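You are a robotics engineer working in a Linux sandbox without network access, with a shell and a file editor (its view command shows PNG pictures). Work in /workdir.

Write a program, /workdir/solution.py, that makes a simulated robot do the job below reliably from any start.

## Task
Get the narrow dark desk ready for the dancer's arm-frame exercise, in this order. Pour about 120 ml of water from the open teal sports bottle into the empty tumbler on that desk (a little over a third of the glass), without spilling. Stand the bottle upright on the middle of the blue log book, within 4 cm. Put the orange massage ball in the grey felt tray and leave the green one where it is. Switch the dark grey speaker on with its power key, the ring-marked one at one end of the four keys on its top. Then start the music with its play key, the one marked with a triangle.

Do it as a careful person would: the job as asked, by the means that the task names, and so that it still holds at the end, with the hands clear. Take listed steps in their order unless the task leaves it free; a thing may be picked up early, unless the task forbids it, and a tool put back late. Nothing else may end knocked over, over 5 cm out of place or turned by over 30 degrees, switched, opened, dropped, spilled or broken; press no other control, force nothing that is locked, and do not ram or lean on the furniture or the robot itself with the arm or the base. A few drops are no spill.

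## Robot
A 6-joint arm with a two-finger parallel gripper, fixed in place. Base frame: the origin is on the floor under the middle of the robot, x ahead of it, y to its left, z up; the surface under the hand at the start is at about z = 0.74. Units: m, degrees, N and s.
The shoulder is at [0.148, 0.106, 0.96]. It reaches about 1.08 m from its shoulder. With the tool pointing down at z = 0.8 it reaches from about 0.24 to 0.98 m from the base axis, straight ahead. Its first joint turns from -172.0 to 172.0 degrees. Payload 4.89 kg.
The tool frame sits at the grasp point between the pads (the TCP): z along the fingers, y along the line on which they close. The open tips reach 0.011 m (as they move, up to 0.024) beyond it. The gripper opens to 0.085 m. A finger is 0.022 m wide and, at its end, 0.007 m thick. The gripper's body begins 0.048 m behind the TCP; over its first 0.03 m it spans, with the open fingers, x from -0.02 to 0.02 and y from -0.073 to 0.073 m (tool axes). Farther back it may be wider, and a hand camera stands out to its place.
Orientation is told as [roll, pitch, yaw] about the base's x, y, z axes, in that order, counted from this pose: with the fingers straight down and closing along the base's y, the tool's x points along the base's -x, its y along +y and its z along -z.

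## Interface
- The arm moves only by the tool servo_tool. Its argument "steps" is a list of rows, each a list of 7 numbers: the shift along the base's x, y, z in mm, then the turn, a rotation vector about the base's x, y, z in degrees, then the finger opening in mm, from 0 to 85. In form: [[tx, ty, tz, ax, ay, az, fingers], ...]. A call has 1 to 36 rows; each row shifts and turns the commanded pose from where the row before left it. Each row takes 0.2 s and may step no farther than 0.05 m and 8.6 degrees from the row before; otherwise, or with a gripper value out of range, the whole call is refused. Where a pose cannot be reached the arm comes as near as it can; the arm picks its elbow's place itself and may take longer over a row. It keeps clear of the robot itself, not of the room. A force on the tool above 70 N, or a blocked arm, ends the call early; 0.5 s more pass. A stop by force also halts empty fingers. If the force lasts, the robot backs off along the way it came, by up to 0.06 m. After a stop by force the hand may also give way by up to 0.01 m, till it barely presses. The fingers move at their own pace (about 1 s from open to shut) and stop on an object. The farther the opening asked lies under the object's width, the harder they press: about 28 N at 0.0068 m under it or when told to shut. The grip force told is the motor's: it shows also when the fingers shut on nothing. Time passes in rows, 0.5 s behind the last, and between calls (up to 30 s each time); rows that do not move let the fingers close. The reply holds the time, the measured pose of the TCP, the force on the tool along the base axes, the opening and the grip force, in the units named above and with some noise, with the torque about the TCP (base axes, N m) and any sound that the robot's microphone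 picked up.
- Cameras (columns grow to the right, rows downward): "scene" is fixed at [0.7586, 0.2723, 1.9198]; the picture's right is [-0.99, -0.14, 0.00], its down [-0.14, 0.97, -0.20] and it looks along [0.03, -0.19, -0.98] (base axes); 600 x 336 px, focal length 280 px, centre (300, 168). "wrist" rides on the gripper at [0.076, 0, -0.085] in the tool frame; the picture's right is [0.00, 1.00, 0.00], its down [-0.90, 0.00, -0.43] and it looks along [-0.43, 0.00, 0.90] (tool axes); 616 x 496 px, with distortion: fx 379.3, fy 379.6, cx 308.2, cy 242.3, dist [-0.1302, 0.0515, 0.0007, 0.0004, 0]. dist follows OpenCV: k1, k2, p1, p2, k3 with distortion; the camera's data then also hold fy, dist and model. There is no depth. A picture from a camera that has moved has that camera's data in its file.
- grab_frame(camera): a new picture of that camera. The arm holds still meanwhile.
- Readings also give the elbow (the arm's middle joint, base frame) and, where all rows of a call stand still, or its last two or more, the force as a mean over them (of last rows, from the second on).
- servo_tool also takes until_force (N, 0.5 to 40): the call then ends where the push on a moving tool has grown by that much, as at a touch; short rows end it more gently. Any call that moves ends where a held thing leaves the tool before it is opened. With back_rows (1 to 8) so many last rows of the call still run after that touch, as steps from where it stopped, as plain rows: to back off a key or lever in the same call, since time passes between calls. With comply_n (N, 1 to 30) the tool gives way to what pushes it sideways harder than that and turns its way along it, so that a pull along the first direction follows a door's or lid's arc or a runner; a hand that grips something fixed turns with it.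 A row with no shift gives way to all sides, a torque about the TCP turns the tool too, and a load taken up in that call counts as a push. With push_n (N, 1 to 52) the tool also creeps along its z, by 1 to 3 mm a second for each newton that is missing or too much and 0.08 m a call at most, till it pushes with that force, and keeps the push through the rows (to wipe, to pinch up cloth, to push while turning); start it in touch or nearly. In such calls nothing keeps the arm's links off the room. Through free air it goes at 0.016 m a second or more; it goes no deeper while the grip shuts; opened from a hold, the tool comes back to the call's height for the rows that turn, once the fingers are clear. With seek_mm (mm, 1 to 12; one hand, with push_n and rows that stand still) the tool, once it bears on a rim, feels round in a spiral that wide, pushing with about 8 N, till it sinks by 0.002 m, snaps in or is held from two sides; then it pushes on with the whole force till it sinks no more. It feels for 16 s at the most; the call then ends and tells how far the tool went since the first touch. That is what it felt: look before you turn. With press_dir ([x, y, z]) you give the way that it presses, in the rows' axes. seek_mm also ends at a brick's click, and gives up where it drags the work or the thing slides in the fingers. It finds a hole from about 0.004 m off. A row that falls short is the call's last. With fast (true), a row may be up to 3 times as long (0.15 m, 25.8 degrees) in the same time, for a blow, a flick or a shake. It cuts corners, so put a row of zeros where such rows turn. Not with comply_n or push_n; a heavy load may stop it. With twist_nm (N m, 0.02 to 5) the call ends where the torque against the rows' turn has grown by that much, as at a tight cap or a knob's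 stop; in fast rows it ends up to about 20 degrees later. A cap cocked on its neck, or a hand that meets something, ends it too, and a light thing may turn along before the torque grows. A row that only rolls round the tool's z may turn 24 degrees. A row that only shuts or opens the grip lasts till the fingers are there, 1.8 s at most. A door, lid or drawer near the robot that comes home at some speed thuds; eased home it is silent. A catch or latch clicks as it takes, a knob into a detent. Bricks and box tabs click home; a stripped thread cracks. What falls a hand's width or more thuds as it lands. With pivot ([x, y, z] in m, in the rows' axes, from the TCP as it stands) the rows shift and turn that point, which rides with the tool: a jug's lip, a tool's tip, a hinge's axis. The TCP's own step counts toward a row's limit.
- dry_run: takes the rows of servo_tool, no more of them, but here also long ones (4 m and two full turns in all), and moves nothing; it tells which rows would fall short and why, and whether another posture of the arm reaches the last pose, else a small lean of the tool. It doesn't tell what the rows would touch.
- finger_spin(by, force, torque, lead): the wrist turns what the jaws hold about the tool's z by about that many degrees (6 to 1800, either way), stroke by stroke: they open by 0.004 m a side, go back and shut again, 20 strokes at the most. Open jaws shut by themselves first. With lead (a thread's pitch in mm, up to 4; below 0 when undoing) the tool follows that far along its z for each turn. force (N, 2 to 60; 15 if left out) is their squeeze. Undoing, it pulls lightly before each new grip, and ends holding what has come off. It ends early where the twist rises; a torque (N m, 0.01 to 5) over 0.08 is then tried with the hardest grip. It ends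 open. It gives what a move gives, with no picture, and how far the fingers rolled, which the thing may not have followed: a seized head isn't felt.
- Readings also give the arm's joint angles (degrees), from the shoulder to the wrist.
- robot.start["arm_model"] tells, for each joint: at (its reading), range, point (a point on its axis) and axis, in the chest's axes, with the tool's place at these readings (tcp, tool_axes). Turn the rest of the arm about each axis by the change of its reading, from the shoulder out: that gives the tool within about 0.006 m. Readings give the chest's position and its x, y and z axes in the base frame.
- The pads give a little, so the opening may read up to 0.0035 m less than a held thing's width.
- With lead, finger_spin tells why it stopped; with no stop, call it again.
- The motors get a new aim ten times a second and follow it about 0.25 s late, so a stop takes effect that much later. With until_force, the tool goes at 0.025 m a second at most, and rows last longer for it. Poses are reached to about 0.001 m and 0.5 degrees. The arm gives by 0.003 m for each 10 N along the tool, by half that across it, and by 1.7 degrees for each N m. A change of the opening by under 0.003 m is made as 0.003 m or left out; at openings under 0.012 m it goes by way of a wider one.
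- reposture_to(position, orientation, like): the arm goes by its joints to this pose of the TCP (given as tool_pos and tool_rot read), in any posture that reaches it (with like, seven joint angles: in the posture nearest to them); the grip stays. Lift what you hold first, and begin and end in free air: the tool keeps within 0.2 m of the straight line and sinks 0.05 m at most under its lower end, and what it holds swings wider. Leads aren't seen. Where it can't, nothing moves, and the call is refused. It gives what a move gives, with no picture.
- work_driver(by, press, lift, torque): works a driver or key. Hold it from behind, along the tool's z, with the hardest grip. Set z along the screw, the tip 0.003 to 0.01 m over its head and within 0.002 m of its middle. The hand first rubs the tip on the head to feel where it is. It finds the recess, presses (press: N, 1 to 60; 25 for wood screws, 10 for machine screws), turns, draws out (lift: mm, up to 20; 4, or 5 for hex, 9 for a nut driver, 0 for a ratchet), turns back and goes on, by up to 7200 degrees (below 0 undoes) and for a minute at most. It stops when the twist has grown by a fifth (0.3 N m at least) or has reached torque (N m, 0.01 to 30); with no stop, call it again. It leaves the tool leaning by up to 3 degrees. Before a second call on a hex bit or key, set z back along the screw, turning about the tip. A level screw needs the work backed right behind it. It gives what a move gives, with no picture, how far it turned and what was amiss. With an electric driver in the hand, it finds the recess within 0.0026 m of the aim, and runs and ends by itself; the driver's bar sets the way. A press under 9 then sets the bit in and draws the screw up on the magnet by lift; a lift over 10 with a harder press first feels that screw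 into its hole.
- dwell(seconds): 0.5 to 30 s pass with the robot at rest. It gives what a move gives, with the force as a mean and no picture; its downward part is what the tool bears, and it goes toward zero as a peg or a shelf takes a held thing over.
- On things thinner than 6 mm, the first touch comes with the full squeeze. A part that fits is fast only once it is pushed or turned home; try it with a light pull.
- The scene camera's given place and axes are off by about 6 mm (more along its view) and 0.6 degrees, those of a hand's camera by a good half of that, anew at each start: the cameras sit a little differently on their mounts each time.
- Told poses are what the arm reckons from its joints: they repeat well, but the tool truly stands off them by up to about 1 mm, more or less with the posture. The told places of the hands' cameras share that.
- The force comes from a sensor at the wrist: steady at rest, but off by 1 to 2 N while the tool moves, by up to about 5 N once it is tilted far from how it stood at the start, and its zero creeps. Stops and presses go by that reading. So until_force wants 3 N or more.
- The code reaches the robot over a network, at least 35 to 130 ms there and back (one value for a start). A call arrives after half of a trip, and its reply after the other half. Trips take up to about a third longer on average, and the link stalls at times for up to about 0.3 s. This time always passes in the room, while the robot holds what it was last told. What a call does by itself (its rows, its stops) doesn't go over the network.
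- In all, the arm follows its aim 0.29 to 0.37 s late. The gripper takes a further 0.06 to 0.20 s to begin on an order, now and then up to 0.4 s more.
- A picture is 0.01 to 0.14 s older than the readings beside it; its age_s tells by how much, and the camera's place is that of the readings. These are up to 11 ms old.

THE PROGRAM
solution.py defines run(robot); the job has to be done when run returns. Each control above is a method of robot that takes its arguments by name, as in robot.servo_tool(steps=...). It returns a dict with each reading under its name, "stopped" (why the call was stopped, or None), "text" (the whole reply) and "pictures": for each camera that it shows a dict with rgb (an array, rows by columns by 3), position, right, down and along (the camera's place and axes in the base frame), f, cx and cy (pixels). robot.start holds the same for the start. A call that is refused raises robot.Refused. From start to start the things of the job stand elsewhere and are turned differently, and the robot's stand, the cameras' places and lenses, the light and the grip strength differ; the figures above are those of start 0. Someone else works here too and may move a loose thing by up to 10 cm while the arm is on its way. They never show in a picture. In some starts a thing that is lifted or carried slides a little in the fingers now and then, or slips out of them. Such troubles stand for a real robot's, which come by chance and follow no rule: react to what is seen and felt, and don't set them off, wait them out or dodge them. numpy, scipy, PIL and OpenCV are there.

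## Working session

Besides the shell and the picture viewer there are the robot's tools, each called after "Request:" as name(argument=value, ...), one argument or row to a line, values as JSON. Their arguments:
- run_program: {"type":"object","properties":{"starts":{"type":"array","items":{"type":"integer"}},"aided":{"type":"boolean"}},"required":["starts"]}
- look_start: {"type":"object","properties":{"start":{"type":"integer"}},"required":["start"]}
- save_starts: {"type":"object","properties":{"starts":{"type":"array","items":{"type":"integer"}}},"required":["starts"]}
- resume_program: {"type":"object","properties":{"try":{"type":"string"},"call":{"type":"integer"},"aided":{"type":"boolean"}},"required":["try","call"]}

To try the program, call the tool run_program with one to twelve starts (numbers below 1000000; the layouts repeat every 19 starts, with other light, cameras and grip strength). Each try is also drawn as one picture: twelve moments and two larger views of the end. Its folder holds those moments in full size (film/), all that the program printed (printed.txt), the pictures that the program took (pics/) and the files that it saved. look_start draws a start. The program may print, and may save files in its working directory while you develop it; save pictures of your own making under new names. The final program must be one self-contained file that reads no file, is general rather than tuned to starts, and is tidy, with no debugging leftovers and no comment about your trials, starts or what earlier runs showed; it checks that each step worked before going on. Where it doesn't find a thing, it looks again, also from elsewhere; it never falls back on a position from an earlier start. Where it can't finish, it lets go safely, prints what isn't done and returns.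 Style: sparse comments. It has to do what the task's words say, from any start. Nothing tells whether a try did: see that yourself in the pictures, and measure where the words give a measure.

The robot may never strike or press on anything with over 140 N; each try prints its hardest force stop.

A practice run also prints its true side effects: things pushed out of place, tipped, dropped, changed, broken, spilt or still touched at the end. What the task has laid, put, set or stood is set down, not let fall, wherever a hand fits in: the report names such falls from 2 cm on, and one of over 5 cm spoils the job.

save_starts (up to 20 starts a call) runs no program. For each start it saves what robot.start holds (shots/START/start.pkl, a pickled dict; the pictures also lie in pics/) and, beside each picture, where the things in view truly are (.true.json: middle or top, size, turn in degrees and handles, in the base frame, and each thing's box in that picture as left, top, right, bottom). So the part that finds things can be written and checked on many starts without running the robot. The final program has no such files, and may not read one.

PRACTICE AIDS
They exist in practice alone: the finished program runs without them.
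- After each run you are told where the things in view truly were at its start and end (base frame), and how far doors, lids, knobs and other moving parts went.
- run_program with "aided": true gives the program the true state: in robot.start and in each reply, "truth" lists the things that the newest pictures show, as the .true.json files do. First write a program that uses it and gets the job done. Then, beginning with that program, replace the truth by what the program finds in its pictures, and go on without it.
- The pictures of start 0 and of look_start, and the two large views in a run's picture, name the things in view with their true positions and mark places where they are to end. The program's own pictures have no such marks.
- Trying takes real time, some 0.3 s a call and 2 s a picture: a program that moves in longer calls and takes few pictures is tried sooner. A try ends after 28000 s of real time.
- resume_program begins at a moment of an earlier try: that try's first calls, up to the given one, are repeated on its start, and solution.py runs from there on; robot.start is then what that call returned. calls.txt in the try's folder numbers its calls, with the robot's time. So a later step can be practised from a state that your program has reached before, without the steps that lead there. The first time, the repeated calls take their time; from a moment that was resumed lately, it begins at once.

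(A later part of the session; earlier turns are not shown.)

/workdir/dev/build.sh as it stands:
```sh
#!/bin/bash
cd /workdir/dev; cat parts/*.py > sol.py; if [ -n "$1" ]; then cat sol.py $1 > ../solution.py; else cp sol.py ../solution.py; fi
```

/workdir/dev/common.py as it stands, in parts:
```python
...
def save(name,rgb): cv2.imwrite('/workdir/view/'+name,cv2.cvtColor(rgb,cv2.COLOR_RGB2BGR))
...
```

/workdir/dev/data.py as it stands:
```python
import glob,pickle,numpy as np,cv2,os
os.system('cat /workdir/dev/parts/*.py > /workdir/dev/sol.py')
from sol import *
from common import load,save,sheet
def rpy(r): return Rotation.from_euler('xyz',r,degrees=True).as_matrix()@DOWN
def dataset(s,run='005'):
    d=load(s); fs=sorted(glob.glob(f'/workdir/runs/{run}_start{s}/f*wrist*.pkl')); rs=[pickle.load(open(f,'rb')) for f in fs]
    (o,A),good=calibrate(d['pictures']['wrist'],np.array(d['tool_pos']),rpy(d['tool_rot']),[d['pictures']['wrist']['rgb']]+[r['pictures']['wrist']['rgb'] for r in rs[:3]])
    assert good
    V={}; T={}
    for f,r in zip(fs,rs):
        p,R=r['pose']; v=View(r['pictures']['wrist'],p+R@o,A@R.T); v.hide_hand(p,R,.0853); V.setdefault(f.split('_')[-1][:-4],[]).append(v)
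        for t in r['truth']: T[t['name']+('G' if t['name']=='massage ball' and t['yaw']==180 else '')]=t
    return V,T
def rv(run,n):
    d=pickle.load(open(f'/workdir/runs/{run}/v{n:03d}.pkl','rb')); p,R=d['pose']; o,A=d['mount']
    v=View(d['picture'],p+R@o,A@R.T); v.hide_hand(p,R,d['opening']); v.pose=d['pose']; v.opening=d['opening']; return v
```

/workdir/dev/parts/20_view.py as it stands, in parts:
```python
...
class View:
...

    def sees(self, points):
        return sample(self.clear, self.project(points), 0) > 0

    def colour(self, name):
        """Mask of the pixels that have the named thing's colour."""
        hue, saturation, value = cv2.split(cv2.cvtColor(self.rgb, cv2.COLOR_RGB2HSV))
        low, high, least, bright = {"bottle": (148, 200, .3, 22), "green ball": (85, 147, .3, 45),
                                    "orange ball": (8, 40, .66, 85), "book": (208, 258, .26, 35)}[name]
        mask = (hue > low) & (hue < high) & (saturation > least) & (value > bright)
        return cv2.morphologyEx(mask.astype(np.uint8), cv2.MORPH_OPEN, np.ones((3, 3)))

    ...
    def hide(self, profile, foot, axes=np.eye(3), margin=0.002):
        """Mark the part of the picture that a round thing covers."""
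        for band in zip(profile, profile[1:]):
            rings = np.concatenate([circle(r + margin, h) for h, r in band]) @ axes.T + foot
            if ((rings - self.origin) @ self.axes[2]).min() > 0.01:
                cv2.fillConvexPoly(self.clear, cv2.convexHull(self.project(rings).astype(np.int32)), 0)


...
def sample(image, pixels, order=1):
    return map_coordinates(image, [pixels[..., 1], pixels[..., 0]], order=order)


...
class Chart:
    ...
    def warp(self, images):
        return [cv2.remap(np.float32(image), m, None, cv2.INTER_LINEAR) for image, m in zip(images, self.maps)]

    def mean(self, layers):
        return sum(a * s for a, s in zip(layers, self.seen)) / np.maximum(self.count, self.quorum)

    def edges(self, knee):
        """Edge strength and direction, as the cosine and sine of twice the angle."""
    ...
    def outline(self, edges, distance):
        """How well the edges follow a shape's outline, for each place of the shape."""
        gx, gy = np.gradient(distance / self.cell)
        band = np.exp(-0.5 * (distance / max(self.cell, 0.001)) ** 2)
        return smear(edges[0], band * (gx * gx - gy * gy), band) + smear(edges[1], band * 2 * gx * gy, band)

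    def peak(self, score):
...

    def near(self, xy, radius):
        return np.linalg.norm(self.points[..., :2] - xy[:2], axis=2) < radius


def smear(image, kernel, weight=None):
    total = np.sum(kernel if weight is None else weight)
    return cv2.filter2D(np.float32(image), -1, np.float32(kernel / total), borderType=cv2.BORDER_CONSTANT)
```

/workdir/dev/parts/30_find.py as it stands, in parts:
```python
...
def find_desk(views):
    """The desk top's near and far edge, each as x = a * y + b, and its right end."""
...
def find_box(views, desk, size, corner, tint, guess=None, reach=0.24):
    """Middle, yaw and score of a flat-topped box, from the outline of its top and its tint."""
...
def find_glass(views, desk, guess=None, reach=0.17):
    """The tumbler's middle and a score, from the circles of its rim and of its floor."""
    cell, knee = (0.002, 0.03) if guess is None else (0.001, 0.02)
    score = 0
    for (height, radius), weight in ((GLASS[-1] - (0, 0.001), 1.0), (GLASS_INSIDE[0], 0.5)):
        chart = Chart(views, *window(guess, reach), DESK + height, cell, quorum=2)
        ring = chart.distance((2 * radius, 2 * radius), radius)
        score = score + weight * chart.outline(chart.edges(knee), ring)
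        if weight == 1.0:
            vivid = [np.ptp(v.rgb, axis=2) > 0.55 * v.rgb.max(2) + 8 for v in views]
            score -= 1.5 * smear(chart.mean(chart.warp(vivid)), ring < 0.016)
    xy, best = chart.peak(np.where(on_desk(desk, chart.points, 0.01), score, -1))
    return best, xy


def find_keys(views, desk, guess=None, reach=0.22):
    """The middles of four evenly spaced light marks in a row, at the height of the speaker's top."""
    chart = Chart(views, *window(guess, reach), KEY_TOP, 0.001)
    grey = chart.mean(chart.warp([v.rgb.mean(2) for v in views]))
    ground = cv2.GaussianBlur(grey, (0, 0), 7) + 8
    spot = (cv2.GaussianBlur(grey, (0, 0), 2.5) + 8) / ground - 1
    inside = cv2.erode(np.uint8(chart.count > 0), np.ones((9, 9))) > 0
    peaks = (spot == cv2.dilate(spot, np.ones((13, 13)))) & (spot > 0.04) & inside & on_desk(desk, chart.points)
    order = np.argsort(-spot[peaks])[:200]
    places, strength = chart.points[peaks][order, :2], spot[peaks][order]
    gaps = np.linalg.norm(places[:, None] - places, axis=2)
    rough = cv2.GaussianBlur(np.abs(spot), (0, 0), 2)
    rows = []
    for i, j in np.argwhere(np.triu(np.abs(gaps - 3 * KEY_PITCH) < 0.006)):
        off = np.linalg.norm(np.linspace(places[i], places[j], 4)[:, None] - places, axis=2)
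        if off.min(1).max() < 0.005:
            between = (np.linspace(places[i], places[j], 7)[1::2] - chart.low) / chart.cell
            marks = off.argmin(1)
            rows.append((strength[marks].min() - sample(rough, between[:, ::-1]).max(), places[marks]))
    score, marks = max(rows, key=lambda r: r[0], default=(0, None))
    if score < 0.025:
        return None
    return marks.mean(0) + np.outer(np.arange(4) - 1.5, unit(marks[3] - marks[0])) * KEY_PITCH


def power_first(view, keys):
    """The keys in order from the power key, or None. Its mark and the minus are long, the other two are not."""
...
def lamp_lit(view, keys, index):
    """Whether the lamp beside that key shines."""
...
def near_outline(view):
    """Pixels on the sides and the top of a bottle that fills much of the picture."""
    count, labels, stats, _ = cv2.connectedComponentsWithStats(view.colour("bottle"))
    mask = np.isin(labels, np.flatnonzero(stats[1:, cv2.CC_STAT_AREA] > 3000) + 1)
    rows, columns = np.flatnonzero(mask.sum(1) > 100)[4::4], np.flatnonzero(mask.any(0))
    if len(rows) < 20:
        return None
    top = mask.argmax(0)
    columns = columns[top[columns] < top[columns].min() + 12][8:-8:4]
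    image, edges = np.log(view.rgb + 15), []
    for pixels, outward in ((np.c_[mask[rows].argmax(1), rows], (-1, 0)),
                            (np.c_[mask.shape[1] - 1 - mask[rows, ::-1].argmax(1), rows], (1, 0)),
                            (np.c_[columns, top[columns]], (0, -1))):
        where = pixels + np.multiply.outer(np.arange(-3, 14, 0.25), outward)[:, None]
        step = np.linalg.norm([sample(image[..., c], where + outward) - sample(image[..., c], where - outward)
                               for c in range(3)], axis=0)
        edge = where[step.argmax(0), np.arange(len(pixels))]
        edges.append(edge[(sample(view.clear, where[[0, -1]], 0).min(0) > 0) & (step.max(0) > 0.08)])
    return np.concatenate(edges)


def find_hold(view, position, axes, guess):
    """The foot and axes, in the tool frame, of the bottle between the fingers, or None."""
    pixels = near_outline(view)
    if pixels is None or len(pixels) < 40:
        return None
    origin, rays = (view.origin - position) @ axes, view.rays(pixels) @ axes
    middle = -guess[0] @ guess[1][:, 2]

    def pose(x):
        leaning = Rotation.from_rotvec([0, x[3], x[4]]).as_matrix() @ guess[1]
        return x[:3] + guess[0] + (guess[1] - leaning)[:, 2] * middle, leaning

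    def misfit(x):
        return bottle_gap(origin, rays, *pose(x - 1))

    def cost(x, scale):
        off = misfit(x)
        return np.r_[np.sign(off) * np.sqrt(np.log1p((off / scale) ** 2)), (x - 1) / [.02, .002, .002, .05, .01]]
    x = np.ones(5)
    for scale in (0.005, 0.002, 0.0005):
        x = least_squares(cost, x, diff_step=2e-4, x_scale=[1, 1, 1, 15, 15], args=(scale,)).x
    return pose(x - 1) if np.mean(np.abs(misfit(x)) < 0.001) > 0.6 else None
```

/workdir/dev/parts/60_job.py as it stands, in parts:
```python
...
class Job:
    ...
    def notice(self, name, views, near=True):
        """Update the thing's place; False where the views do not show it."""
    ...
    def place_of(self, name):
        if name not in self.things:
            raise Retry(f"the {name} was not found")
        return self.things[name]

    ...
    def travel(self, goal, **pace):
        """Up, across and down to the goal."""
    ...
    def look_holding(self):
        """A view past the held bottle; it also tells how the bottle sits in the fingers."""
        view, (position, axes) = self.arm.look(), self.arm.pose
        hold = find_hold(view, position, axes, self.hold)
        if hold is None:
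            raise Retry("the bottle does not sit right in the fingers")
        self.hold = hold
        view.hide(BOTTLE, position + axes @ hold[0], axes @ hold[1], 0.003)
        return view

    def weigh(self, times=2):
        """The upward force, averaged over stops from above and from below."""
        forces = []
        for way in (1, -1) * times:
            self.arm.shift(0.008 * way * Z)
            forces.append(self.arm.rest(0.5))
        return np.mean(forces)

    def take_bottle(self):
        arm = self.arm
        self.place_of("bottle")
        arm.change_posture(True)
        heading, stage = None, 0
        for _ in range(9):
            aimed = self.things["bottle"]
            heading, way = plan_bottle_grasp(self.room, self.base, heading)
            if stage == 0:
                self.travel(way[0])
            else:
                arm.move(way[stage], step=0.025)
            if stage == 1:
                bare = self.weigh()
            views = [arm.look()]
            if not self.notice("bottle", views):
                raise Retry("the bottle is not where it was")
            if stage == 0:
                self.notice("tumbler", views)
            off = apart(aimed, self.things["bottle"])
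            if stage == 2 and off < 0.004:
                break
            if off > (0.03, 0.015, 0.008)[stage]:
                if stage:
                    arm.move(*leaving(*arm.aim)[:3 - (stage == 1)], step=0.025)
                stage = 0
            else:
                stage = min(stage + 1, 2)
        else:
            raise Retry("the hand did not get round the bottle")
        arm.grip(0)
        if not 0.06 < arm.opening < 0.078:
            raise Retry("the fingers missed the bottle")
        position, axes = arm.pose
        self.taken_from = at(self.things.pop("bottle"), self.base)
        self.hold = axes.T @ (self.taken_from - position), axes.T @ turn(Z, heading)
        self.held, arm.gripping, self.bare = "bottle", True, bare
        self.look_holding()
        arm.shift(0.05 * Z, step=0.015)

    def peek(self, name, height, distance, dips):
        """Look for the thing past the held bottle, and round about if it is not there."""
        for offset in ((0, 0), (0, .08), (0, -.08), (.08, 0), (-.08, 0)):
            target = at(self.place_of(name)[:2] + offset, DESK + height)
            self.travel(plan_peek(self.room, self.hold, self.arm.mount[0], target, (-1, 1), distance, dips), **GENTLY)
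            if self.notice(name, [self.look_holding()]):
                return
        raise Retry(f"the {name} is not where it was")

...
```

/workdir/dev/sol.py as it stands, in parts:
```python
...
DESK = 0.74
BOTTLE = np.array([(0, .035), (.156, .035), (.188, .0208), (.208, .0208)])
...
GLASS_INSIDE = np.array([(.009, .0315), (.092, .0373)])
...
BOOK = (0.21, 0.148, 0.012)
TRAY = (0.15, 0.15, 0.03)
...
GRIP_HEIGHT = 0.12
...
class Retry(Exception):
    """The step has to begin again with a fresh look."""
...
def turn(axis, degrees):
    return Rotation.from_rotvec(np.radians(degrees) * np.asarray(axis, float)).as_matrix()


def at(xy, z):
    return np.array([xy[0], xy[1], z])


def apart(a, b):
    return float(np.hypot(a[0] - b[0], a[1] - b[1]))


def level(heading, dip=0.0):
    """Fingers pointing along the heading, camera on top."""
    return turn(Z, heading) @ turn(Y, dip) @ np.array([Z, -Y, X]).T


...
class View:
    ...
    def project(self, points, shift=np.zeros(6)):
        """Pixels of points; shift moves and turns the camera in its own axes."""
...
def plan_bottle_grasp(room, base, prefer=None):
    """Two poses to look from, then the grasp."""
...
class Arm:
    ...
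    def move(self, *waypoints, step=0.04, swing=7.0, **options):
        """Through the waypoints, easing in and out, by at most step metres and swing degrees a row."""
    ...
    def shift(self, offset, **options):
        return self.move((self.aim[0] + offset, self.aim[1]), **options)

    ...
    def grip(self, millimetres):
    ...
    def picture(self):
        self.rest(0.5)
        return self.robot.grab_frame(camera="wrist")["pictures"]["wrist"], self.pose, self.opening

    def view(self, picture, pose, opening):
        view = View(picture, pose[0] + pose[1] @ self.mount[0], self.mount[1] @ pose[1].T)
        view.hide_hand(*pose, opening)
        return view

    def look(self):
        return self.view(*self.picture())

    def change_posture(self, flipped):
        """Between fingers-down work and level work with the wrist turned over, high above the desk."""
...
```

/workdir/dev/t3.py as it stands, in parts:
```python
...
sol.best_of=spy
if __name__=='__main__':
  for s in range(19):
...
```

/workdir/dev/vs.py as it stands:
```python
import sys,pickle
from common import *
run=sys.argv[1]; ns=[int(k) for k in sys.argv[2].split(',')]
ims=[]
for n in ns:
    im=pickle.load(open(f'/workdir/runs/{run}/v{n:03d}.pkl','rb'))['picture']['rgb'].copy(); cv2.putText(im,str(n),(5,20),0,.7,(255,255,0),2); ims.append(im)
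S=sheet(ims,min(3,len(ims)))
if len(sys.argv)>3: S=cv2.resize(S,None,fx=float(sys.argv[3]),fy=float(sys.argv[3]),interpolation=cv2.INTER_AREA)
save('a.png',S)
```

View /workdir/view/a.png

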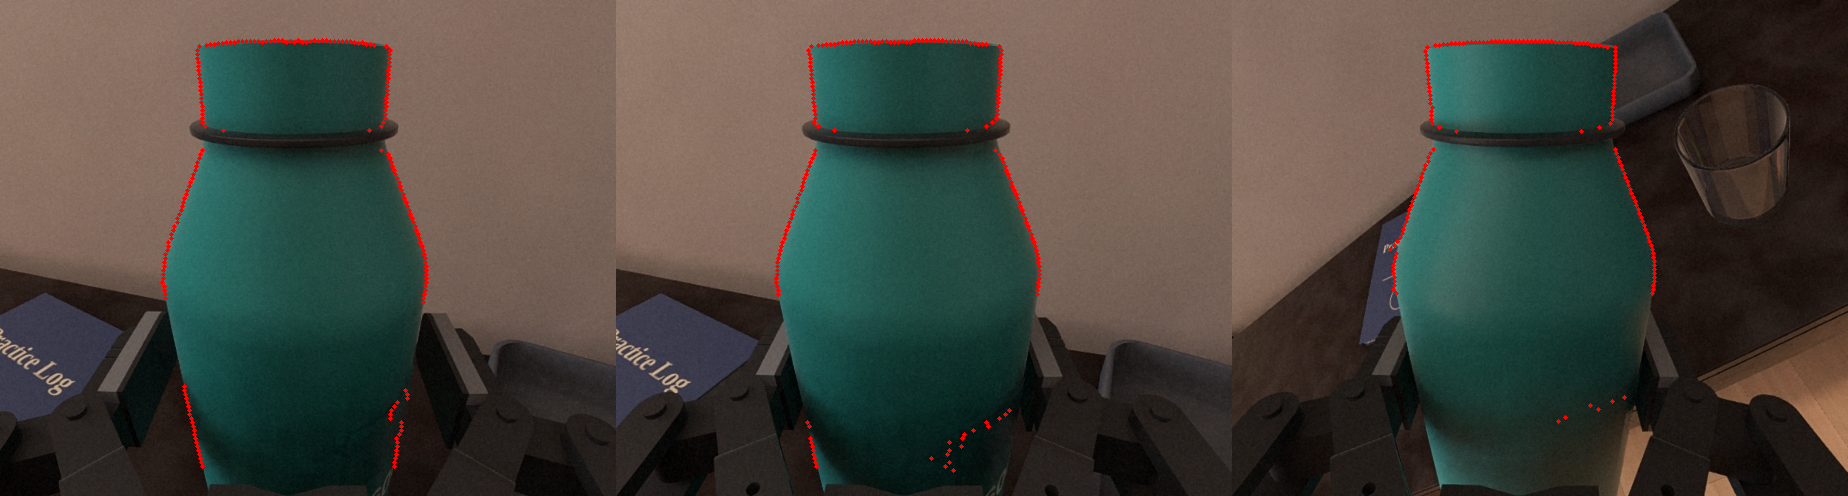

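```bash
cd /workdir/dev && python - <<'E'
p='/workdir/dev/parts/60_job.py'; s=open(p).read()
i=s.index('    def take_bottle(self):'); j=s.index('    def peek(self')
s=s[:i]+'''    def take_bottle(self):
        arm, heading, stage = self.arm, None, 0
        self.place_of("bottle")
        arm.change_posture(True)
        for _ in range(7):
            aimed = self.things["bottle"]
            heading, way = plan_bottle_grasp(self.room, self.base, heading)
            if stage == 0:
                self.travel(way[0])
            else:
                arm.move(way[1], step=0.025)
                self.bare = self.weigh()
            views = [arm.look()]
            if not self.notice("bottle", views):
                raise Retry("the bottle is not where it was")
            self.notice("tumbler", views)
            stage = stage + 1 if apart(aimed, self.things["bottle"]) < (0.03, 0.012)[stage] else 0
            if stage == 2:
                break
        else:
            raise Retry("the bottle does not stay put")
        foot = at(self.things["bottle"], self.base)
        arm.move((foot + GRIP_HEIGHT * Z, way[2][1]), step=0.02)
        view, (position, axes) = arm.look(), arm.pose
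        hold = axes.T @ (foot - position), axes.T @ turn(Z, heading)
        seen = find_hold(view, position, axes, hold)
        if seen is None or np.linalg.norm(seen[0] - hold[0] + GRIP_HEIGHT * (seen[1] - hold[1])[:, 2]) > 0.006:
            raise Retry("the bottle is not between the fingers")
        arm.grip(0)
        if not 0.06 < arm.opening < 0.078:
            raise Retry("the fingers missed the bottle")
        del self.things["bottle"]
        self.held, self.taken_from, arm.gripping = "bottle", foot, True
        self.hold = self.first_hold = (hold[0] * [1, 0, 1], hold[1])
        arm.shift(0.05 * Z, step=0.015)

'''+s[j:]
s=s.replace("hold = find_hold(view, position, axes, self.hold)","hold = find_hold(view, position, axes, self.first_hold)")
open(p,'w').write(s)
E
sed -i 's|/ \[.02, .002, .002, .05, .01\]|/ [.02, .002, .0012, .05, .01]|' parts/30_find.py; ./build.sh dbg.py
```

```text
(no output)
```

Request:
run_program(
  starts=[0],
)

```text
start 0: the program ran to its end; ended at 553 s after 357 calls; force stops 0; side effects: none; picture: runs/007_start0/film.png
truly, at the start (base frame, m): sports bottle middle [0.806, 0.192, 0.844], turned -4.0 degrees; tumbler middle [0.64, 0.018, 0.786], turned 28.0 degrees; practice log book middle [0.813, 0.431, 0.746], turned 168.0 degrees; massage ball middle [0.672, -0.222, 0.771], turned 119.0 degrees; felt tray middle [0.869, 0.031, 0.755], turned 77.0 degrees; speaker power key middle [0.897, -0.257, 0.859], slid to -0.0 (shut 0.0, open 0.002); speaker play key middle [0.87, -0.291, 0.859], slid to -0.0 (shut 0.0, open 0.002); massage ball middle [0.658, -0.33, 0.771], turned 180.0 degrees; speaker volume up key middle [0.816, -0.361, 0.859], slid to -0.0 (shut 0.0, open 0.002); speaker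 volume down key middle [0.843, -0.326, 0.859], slid to -0.0 (shut 0.0, open 0.002)
truly, at the end (base frame, m): sports bottle middle [0.805, 0.427, 0.856], turned 14.0 degrees; tumbler middle [0.64, 0.018, 0.786], turned 28.0 degrees; practice log book middle [0.813, 0.431, 0.746], turned 168.0 degrees; massage ball middle [0.672, -0.222, 0.771], turned 119.0 degrees; felt tray middle [0.869, 0.031, 0.755], turned 77.0 degrees
truly, parts that move: speaker power key slides from 0 (shut) to 2 (open) mm: -0 at the start, -0 to -0 on the way, -0 at the end; speaker play key slides from 0 (shut) to 2 (open) mm: -0 at the start, -0 to -0 on the way, -0 at the end; speaker volume up key slides from 0 (shut) to 2 (open) mm: -0 at the start, -0 to -0 on the way, -0 at the end; speaker volume down key slides from 0 (shut) to 2 (open) mm: -0 at the start, -0 to -0 on the way, -0 at the end; desk drawer slides from 0 (shut) to 300 (open) mm: 0 at the start, 0 to 0 on the way, 0 at the end
, 33] tumbler True [0.64  0.018]
    find_box 0.81
t=391.9 v[31, 32, 33] book True [  0.813   0.43  168.   ]
    find_box 1.6
t=391.9 v[31, 32, 33] tray True [ 0.864  0.031 76.   ]
t=391.9 v[31, 32, 33] orange ball True [ 0.6722 -0.2227]
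t=391.9 v[31, 32, 33] green ball True [ 0.6579 -0.3307]
t=391.9 v[31, 32, 33] speaker True [ 0.8164 -0.3613  0.8435 -0.3266  0.8705 -0.2919  0.8976 -0.2572]
t=406.0 v[34] bottle True [0.8096 0.4285]
    find_glass 0.0
t=406.0 v[34] tumbler False 
  weigh 2.670 t=416.4
t=417.5 v[35] bottle True [0.8116 0.4298]
    find_glass 0.0
t=417.5 v[35] tumbler False 
  grip (0,) 0.0673 27.8
  hold v37 [-0.1192  0.0006  0.0028] [ 0.999 -0.006 -0.038] 0.0673
    find_box 0.88
t=432.1 v[37] book True [  0.813   0.43  168.   ]
    plan_set_down 30.0
  hold v38 [-0.1195  0.0008  0.0021] [ 0.999 -0.007 -0.032] 0.0673
  weigh -0.118 t=449.2
AFTER -0.11750000000000001 2.67
  touch True [0.8154 0.4308 0.8727] [-0.8, 2.1, 2.7] heard=None
  grip (85,) 0.0853 0.1
t=459.6 v[39] bottle True [0.8094 0.4282]
    find_box 0.59
t=459.6 v[39] book False 
Trying again: the bottle is not on the middle of the book
  grip (85,) 0.0853 0.1
t=481.9 v[40, 41, 42] bottle True [0.8102 0.4275]
    find_glass 0.81
t=481.9 v[40, 41, 42] tumbler True [0.64  0.018]
    find_box 0.81
t=481.9 v[40, 41, 42] book True [  0.813   0.43  168.   ]
    find_box 1.59
t=481.9 v[40, 41, 42] tray True [ 0.864  0.031 76.   ]
t=481.9 v[40, 41, 42] orange ball True [ 0.6726 -0.2229]
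t=481.9 v[40, 41, 42] green ball True [ 0.658  -0.3309]
t=481.9 v[40, 41, 42] speaker True [ 0.8173 -0.3623  0.8441 -0.3274  0.8709 -0.2926  0.8977 -0.2577]
t=496.1 v[43] bottle True [0.8093 0.4283]
    find_glass 0.0
t=496.1 v[43] tumbler False 
  weigh 2.840 t=506.4
t=507.4 v[44] bottle True [0.8114 0.4294]
    find_glass 0.0
t=507.4 v[44] tumbler False 
  grip (0,) 0.0673 26.9
  hold v46 [-0.1193  0.      0.0038] [ 0.999 -0.001 -0.039] 0.0673
    find_box 0.91
t=522.2 v[46] book True [  0.811   0.432 168.   ]
    plan_set_down 30.0
  hold v47 [-0.1194 -0.0001  0.0041] [ 0.999 -0.    -0.039] 0.0673
  weigh 0.135 t=538.8
AFTER 0.135 2.84
  touch True [0.8122 0.4318 0.8732] [-0.3, 2.0, 2.4] heard=None
  grip (85,) 0.0853 0.1
t=548.9 v[48] bottle True [0.8054 0.4288]
    find_box 0.6
t=548.9 v[48] book False 
Trying again: the bottle is not on the middle of the book
  grip (85,) 0.0853 0.1
Not done: stand the bottle on the log book, put the orange ball in the tray, switch the speaker on, start the music
```

```bash
cd /workdir && sed -n 11,62p runs/007_start0/printed.txt; cd dev; python vs.py 007_start0 7,8,9,10,11,12 0.8
```

```text
t=24.2 v[4] bottle True [0.8067 0.1927]
    find_glass 0.2
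t=24.2 v[4] tumbler False 
  weigh 2.803 t=34.4
t=35.5 v[5] bottle True [0.8068 0.1924]
    find_glass 0.09
t=35.5 v[5] tumbler False 
  grip (0,) 0.0679 27.8
  weigh -1.250 t=52.0
  hold v7 [-0.1187 -0.0001  0.0028] [ 1.     0.001 -0.022] 0.0679
    find_glass 0.9
t=58.8 v[7] tumbler True [0.64  0.018]
    plan_pour (np.float64(0.0), -1, 0.77)
  hold v8 [-0.1186 -0.0002  0.0044] [ 1.     0.002 -0.027] 0.0679
    find_glass 0.35
t=68.2 v[8] tumbler False 
STEP 77.54 375 0.01 -1.37 301 301
STEP 78.24 359 -0.03 -1.31 300 301
STEP 79.24 336 0.03 -0.98 301 301
STEP 80.04 317 0.07 -1.17 311 301
STEP 80.94 295 0.03 -1.13 287 301
STEP 81.64 278 -0.02 -1.27 266 301
STEP 82.64 254 0.1 -1.29 268 301
STEP 83.34 237 0.12 -0.98 269 301
STEP 84.35 213 0.11 -0.52 271 301
STEP 85.14 194 0.06 -0.23 272 301
STEP 86.05 173 0.16 -0.32 272 301
STEP 86.85 155 0.15 0.21 273 301
  hold v9 [-0.1182 -0.0003  0.0064] [ 0.999  0.002 -0.044] 0.0679
    find_glass 0.66
t=153.4 v[9] tumbler True [0.639 0.019]
  hold v10 [-0.1185 -0.0005  0.0036] [ 1.     0.003 -0.026] 0.0679
    find_box 0.83
t=162.1 v[10] book True [  0.811   0.432 168.   ]
    plan_set_down 30.0
  hold v11 [-0.119  -0.0005  0.0005] [ 1.     0.003 -0.008] 0.0679
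  weigh 0.200 t=178.9
AFTER 0.2 2.8025
  touch True [0.813  0.4326 0.8715] [0.3, 2.4, 2.7] heard=None
  grip (85,) 0.0853 0.0
t=189.4 v[12] bottle True [0.8122 0.4327]
    find_box 0.59
t=189.4 v[12] book False 
Trying again: the bottle is not on the middle of the book
  grip (85,) 0.0853 0.1
t=211.7 v[13, 14, 15] bottle True [0.8115 0.4316]
    find_glass 0.82
t=211.7 v[13, 14, 15] tumbler True [0.64  0.018]
    find_box 0.83
t=211.7 v[13, 14, 15] book True [  0.81   0.43 168.  ]
    find_box 1.6
t=211.7 v[13, 14, 15] tray True [ 0.864  0.031 76.   ]
```

View /workdir/view/a.png

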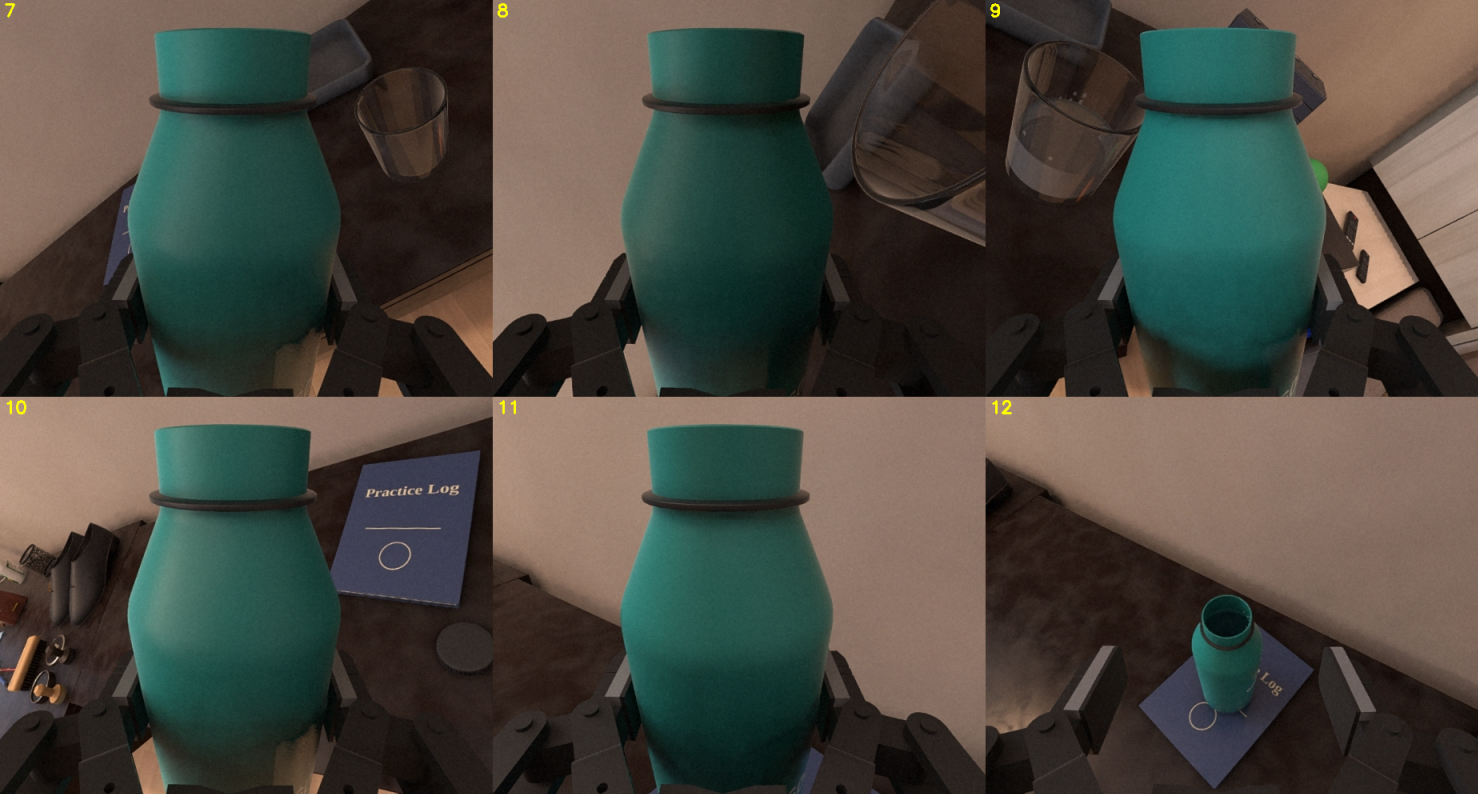

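```bash
cd /workdir/dev && cat > /tmp/a.py <<'E'
from data import *
def unwrap(v,G,r_of=lambda h:np.interp(h,*GLASS_INSIDE.T)):
    h=np.arange(0.1,-0.005,-0.00025); d=v.origin[:2]-G; a=np.arctan2(d[1],d[0])+np.radians(np.linspace(-75,75,300))
    r=r_of(h)[:,None]; P=np.dstack([G[0]+r*np.cos(a),G[1]+r*np.sin(a),np.broadcast_to(DESK+h[:,None],(len(h),300))])
    im=cv2.remap(v.picture['rgb'],v.project(P).astype(np.float32),None,cv2.INTER_LINEAR)
    im=np.clip(im*2.0,0,255).astype(np.uint8)
    for k in range(0,100,10): cv2.line(im,(0,400-4*k),(10,400-4*k),(255,255,0)); cv2.putText(im,str(k),(12,404-4*k),0,.35,(255,255,0))
    return im
if __name__=='__main__':
    G=np.array([.64,.018]); ims=[unwrap(rv('007_start0',n),G) for n in (7,9,14)]
    im=cv2.resize(np.clip(rv('007_start0',9).picture['rgb'][40:270,10:240]*2.,0,255).astype(np.uint8),(420,420),interpolation=cv2.INTER_CUBIC)
    save('a.png',np.hstack(ims+[im]))
E
cp /tmp/a.py unwrap.py; python unwrap.py
```

```text
Traceback (most recent call last):
  File "/workdir/dev/unwrap.py", line 12, in <module>
    save('a.png',np.hstack(ims+[im]))
                 ~~~~~~~~~^^^^^^^^^^
ValueError: all the input array dimensions except for the concatenation axis must match exactly, but along dimension 0, the array at index 0 has size 421 and the array at index 3 has size 420
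```

View /workdir/view/a.png

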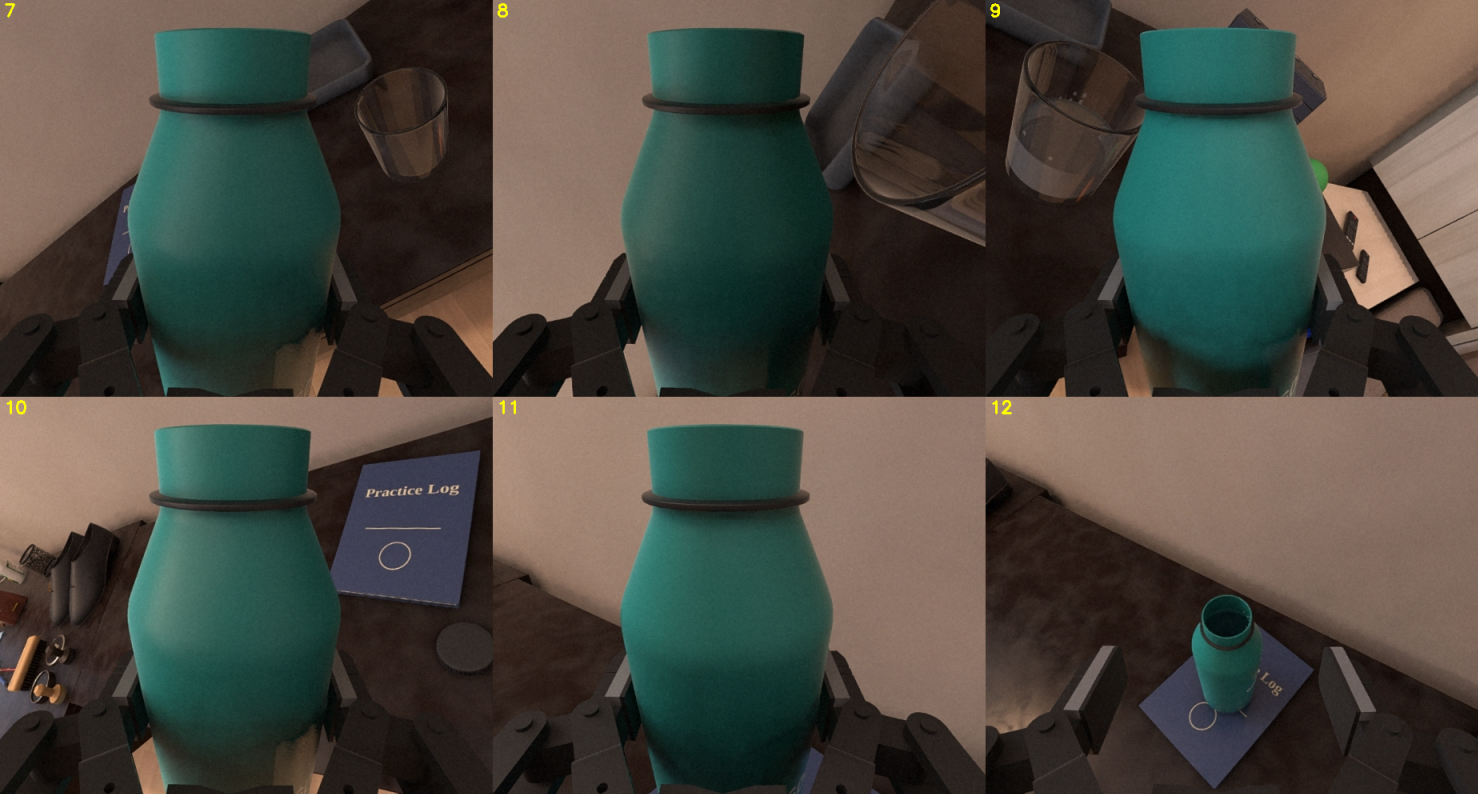

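```bash
cd /workdir/dev && sed -i 's/(420,420)/(421,421)/' unwrap.py && python unwrap.py && echo ok
```

```text
ok
```

View /workdir/view/a.png

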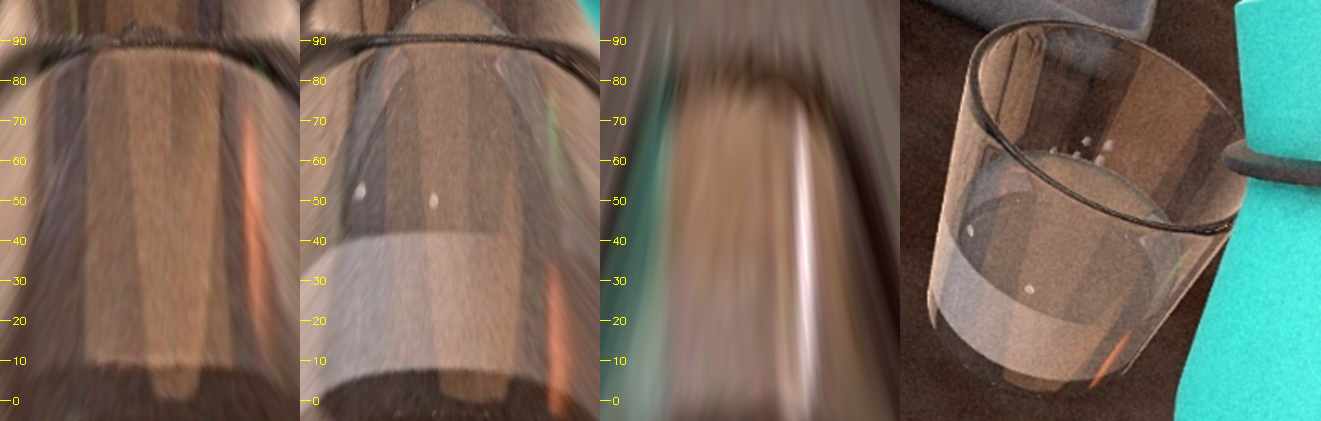

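```bash
cd /workdir/dev && python - <<'E'
p='/workdir/dev/parts/20_view.py'; s=open(p).read()
s=s.replace('''        return smear(edges[0], band * (gx * gx - gy * gy), band) + smear(edges[1], band * 2 * gx * gy, band)
''','''        return self.average(edges[0], band * (gx * gx - gy * gy), band) + self.average(edges[1], band * 2 * gx * gy, band)

    def average(self, image, kernel, weight=None):
        """The mean under the kernel; up to a third of it may be out of sight at no cost."""
        weight = kernel if weight is None else weight
        return smear(image, kernel, weight) / np.maximum(smear(self.count > 0, weight, weight), 0.67)
''')
s=s.replace('''def smear(image, kernel, weight=None):
    total = np.sum(kernel if weight is None else weight)
    return cv2.filter2D(np.float32(image), -1, np.float32(kernel / total), borderType=cv2.BORDER_CONSTANT)
''','''def smear(image, kernel, weight):
    return cv2.filter2D(np.float32(image), -1, np.float32(kernel / np.sum(weight)), borderType=cv2.BORDER_CONSTANT)
''')
s=s.replace('''
    def near(self, xy, radius):
        return np.linalg.norm(self.points[..., :2] - xy[:2], axis=2) < radius
''','')
s=s.replace('''    def sees(self, points):
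        return sample(self.clear, self.project(points), 0) > 0

''','')
open(p,'w').write(s)
p='/workdir/dev/parts/30_find.py'; s=open(p).read()
s=s.replace('''chart.outline(edges, distance) + smear(like, distance < 0) \\
            - 0.5 * smear(like, (distance > 0.004) & (distance < 0.02))''','''chart.outline(edges, distance) + chart.average(like, distance < 0) \\
            - 0.5 * chart.average(like, (distance > 0.004) & (distance < 0.02))''')
s=s.replace("1.5 * smear(chart.mean(chart.warp(vivid)), ring < 0.016)","1.5 * chart.average(chart.mean(chart.warp(vivid)), ring < 0.016)")
s=s.replace('''    image, edges = np.log(view.rgb + 15), []
''','''    edges = []
''').replace('''        step = np.linalg.norm([sample(image[..., c], where + outward) - sample(image[..., c], where - outward)
                               for c in range(3)], axis=0)''','''        step = np.linalg.norm([sample(layer, where + outward) - sample(layer, where - outward)
                               for layer in cv2.split(view.rgb)], axis=0)''').replace("(step.max(0) > 0.08)","(step.max(0) > 6)")
s=s.replace('''def find_hold(view, position, axes, guess):
    """The foot and axes, in the tool frame, of the bottle between the fingers, or None."""''','''def find_hold(view, position, axes, guess, standing=False):
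    """The foot and axes, in the tool frame, of the bottle between the fingers, or None."""''')
s=s.replace('''    middle = -guess[0] @ guess[1][:, 2]
''','''    middle = -guess[0] @ guess[1][:, 2]
    spread = (.002, .01, .01, .001, .001) if standing else (.02, .002, .001, .05, .01)
''').replace("(x - 1) / [.02, .002, .0012, .05, .01]","(x - 1) / spread")
s=s.replace('''def find_keys(''','''def find_water(view, glass):
    """Millilitres in the tumbler, from the light band behind its near wall, or None."""
    height, step = np.arange(-0.004, 0.086, 0.00025), 0.00025
    radius = np.interp(height, *GLASS_INSIDE.T)
    angle = np.arctan2(*(view.origin[:2] - glass)[::-1]) + np.radians(np.linspace(-35, 35, 60))
    wall = radius[:, None, None] * np.c_[np.cos(angle), np.sin(angle), 0 * angle] + at(glass, DESK)
    pixels = view.project(wall + height[:, None, None] * Z)
    if sample(view.clear, pixels, 0).mean() < 0.9:
        return None
    blue = sample(np.log(view.rgb[..., 2] + 10), pixels)
    rise = np.r_[np.zeros(6), np.mean(blue[12:] - blue[:-12], 1), np.zeros(6)]
    floor = np.argmax(np.where(np.abs(height - GLASS_INSIDE[0, 0]) < 0.007, rise, -1))
    top = np.argmin(np.where((height > height[floor] + 0.004) & (height < 0.078), rise, 1))
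    if rise[floor] < 0.05 or rise[top] > -0.04:
        return None
    filled = GLASS_INSIDE[0, 0] + step * np.arange(top - floor)
    return 1e6 * np.pi * step * np.sum(np.interp(filled, *GLASS_INSIDE.T) ** 2)


def find_keys(''')
open(p,'w').write(s)
E
python - <<'E'
from data import *
np.set_printoptions(precision=4,suppress=True)
desk=find_desk([rv('007_start0',n) for n in (1,2,3)]); G=np.array([.64,.018])
for n in (7,8,9): v=rv('007_start0',n); v.hide(BOTTLE,v.pose[0]+v.pose[1]@(-.119*X),v.pose[1]@level(0).T,.003); print(n,find_glass([v],desk,G),find_glass([v],desk,G+[.06,0],.03),find_water(v,G))
for run,first,rest in (('007_start0',6,(7,8,9,10,11)),('007_start0',36,(37,38)),('007_start0',45,(46,47)),('006_start0',43,(44,45,46,47))):
    v=rv(run,first); h0=find_hold(v,*v.pose,(-.12*X,level(0).T),True); print('first',h0[0],h0[1][:,2]); h0=(h0[0]*[1,0,1],h0[1])
    for n in rest:
        v=rv(run,n); h=find_hold(v,*v.pose,h0); print(n,h[0],h[1][:,2])
E
cat > t.py <<'E'
from data import *
import time
np.set_printoptions(precision=1,suppress=True,linewidth=200)
for s in range(10):
    V,T=dataset(s); S=V['survey']; t=time.time()
    desk=find_desk(S); e=lambda xy,n: None if xy is None else (xy[:2]-T[n]['centre'][:2])*1000
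    G=np.array(T['tumbler']['centre']); B=np.array(T['practice log book']['centre']); R=np.array(T['felt tray']['centre'])
    sc,p=find_glass(S,desk); s2,p2=find_glass(V['tumbler'],desk,G); s3,_=find_glass(V['ball']+V['key'],desk,G*0+[.7,-.25,0],.12); s4=max(find_glass(V[k],desk,G*0+[.7,y,0],.12)[0] for k,y in (('key',-.3),('book',.45)))
    bk=lambda v:v.colour('book')
    b1,pb=find_box(S,desk,BOOK,.002,bk); b2,_=find_box(V['book'],desk,BOOK,.002,bk,B); b3,_=find_box(V['key'],desk,BOOK,.002,bk,np.array([.8,-.25]))
    r1,pr=find_box(S,desk,TRAY,.02,greyish); r2,_=find_box(V['tray'],desk,TRAY,.02,greyish,R); r3=max(find_box(V[k],desk,TRAY,.02,greyish,np.array([.8,y]),.12)[0] for k,y in (('key',-.33),('book',.45)))
    k=find_keys(S,desk); k2=find_keys(V['key'],desk,k.mean(0)); k2=power_first(V['key'][0],k2)
    print(s,f"glass {sc:.2f} {e(p,'tumbler')} {s2:.2f} none {s3:.2f} {s4:.2f} | book {b1:.2f} {e(pb,'practice log book')} {b2:.2f} none {b3:.2f} | tray {r1:.2f} {e(pr,'felt tray')} {r2:.2f} none {r3:.2f} | power",None if k2 is None else (e(k2[0],'speaker power key'),lamp_lit(V['key'][0],k2,0),lamp_lit(V['key'][0],k2,1)))
E
python t.py
```

```text
7 (0.900172233581543, array([0.64 , 0.018])) (0.377174973487854, array([0.725, 0.038])) None
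8 (0.5197865962982178, array([0.639, 0.018])) (0.2818724513053894, array([0.713, 0.034])) None
9 (0.8910485506057739, array([0.64 , 0.018])) (0.25302624702453613, array([0.715, 0.04 ])) 115.92394828668495
first [-0.1191  0.0003 -0.0013] [ 1.      0.0009 -0.0001]
7 [-0.1189 -0.0001  0.0003] [ 1.      0.0011 -0.0093]
8 [-0.1187  0.0002  0.0032] [ 0.9997  0.0002 -0.0225]
9 [-0.1186  0.      0.0021] [ 0.9998  0.0002 -0.0194]
10 [-0.1188  0.      0.0004] [ 1.      0.0003 -0.0095]
11 [-0.119  -0.0003 -0.0007] [ 1.      0.0022 -0.0021]
first [-0.12    0.0008 -0.0044] [ 1.     -0.0019 -0.0003]
37 [-0.1198  0.001  -0.0024] [ 0.9999 -0.0084 -0.0116]
38 [-0.1199  0.0009 -0.0026] [ 0.9999 -0.0074 -0.0087]
first [-0.1199  0.0007 -0.0038] [ 1.     -0.0008 -0.0005]
46 [-0.1199  0.0003 -0.002 ] [ 0.9999 -0.0022 -0.0108]
47 [-0.1198  0.0002 -0.0006] [ 0.9999 -0.0019 -0.0161]
first [-0.1199  0.0004  0.0008] [ 1.     -0.0021 -0.0004]
44 [-0.12    0.0005  0.0007] [ 1.     -0.0043 -0.0001]
45 [-0.1198  0.0004  0.0026] [ 0.9999 -0.0033 -0.0113]
46 [-0.1197  0.0002  0.0033] [ 0.9999 -0.0027 -0.0138]
47 [-0.1198  0.0004  0.0023] [ 0.9999 -0.0039 -0.0107]
0 glass 0.80 [0. 0.] 0.85 none 0.22 0.42 | book 0.95 [ 0. -1.] 0.90 none 0.48 | tray 1.59 [-5.  0.] 1.46 none 1.29 | power (array([0.5, 0.3]), np.False_, np.False_)
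1 glass 0.74 [ 1. -1.] 0.82 none 0.33 0.50 | book 1.45 [ 1. -2.] 1.37 none 0.50 | tray 1.69 [-3.  0.] 1.46 none 0.76 | power (array([ 0.6, -1.2]), np.False_, np.False_)
2 glass 0.91 [ 1. -2.] 0.79 none 0.25 0.46 | book 1.59 [0. 0.] 1.49 none 0.48 | tray 1.75 [-2. -2.] 1.76 none 1.03 | power (array([ 1.8, -0.1]), np.False_, np.False_)
3 glass 0.75 [ 0. -1.] 0.83 none 0.21 0.44 | book 1.59 [-2.  0.] 1.57 none 0.49 | tray 1.58 [-2. -2.] 1.51 none 1.47 | power (array([ 0.7, -0.9]), np.False_, np.False_)
4 glass 0.77 [-1.  0.] 0.85 none 0.22 0.47 | book 1.63 [-4.  1.] 1.61 none 0.51 | tray 1.65 [-4.  2.] 1.54 none 0.83 | power (array([-0. ,  0.6]), np.False_, np.False_)
5 glass 0.77 [-1.  1.] 0.88 none 0.26 0.48 | book 1.59 [-2. -2.] 1.58 none 0.53 | tray 1.77 [-3.  0.] 1.83 none 1.30 | power (array([0.6, 0.1]), np.False_, np.False_)
6 glass 0.82 [0. 2.] 0.93 none 0.25 0.48 | book 1.65 [-1.  3.] 1.69 none 0.52 | tray 1.75 [0. 1.] 1.74 none 1.35 | power (array([0.5, 1.3]), np.False_, np.False_)
7 glass 0.78 [0. 0.] 0.92 none 0.25 0.51 | book 1.24 [-1. -2.] 1.24 none 0.49 | tray 1.67 [-5.  0.] 1.49 none 0.79 | power (array([1.1, 0.6]), np.False_, np.False_)
8 glass 0.76 [-3.  0.] 0.99 none 0.24 0.45 | book 1.65 [-4. -1.] 1.64 none 0.52 | tray 1.75 [-4.  0.] 1.69 none 1.35 | power (array([-0.3,  1.3]), np.False_, np.False_)
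9 glass 0.80 [-1.  0.] 0.90 none 0.22 0.51 | book 1.51 [-2. -1.] 1.71 none 0.48 | tray 1.66 [-3.  0.] 1.46 none 0.75 | power (array([1. , 0.6]), np.False_, np.False_)
```

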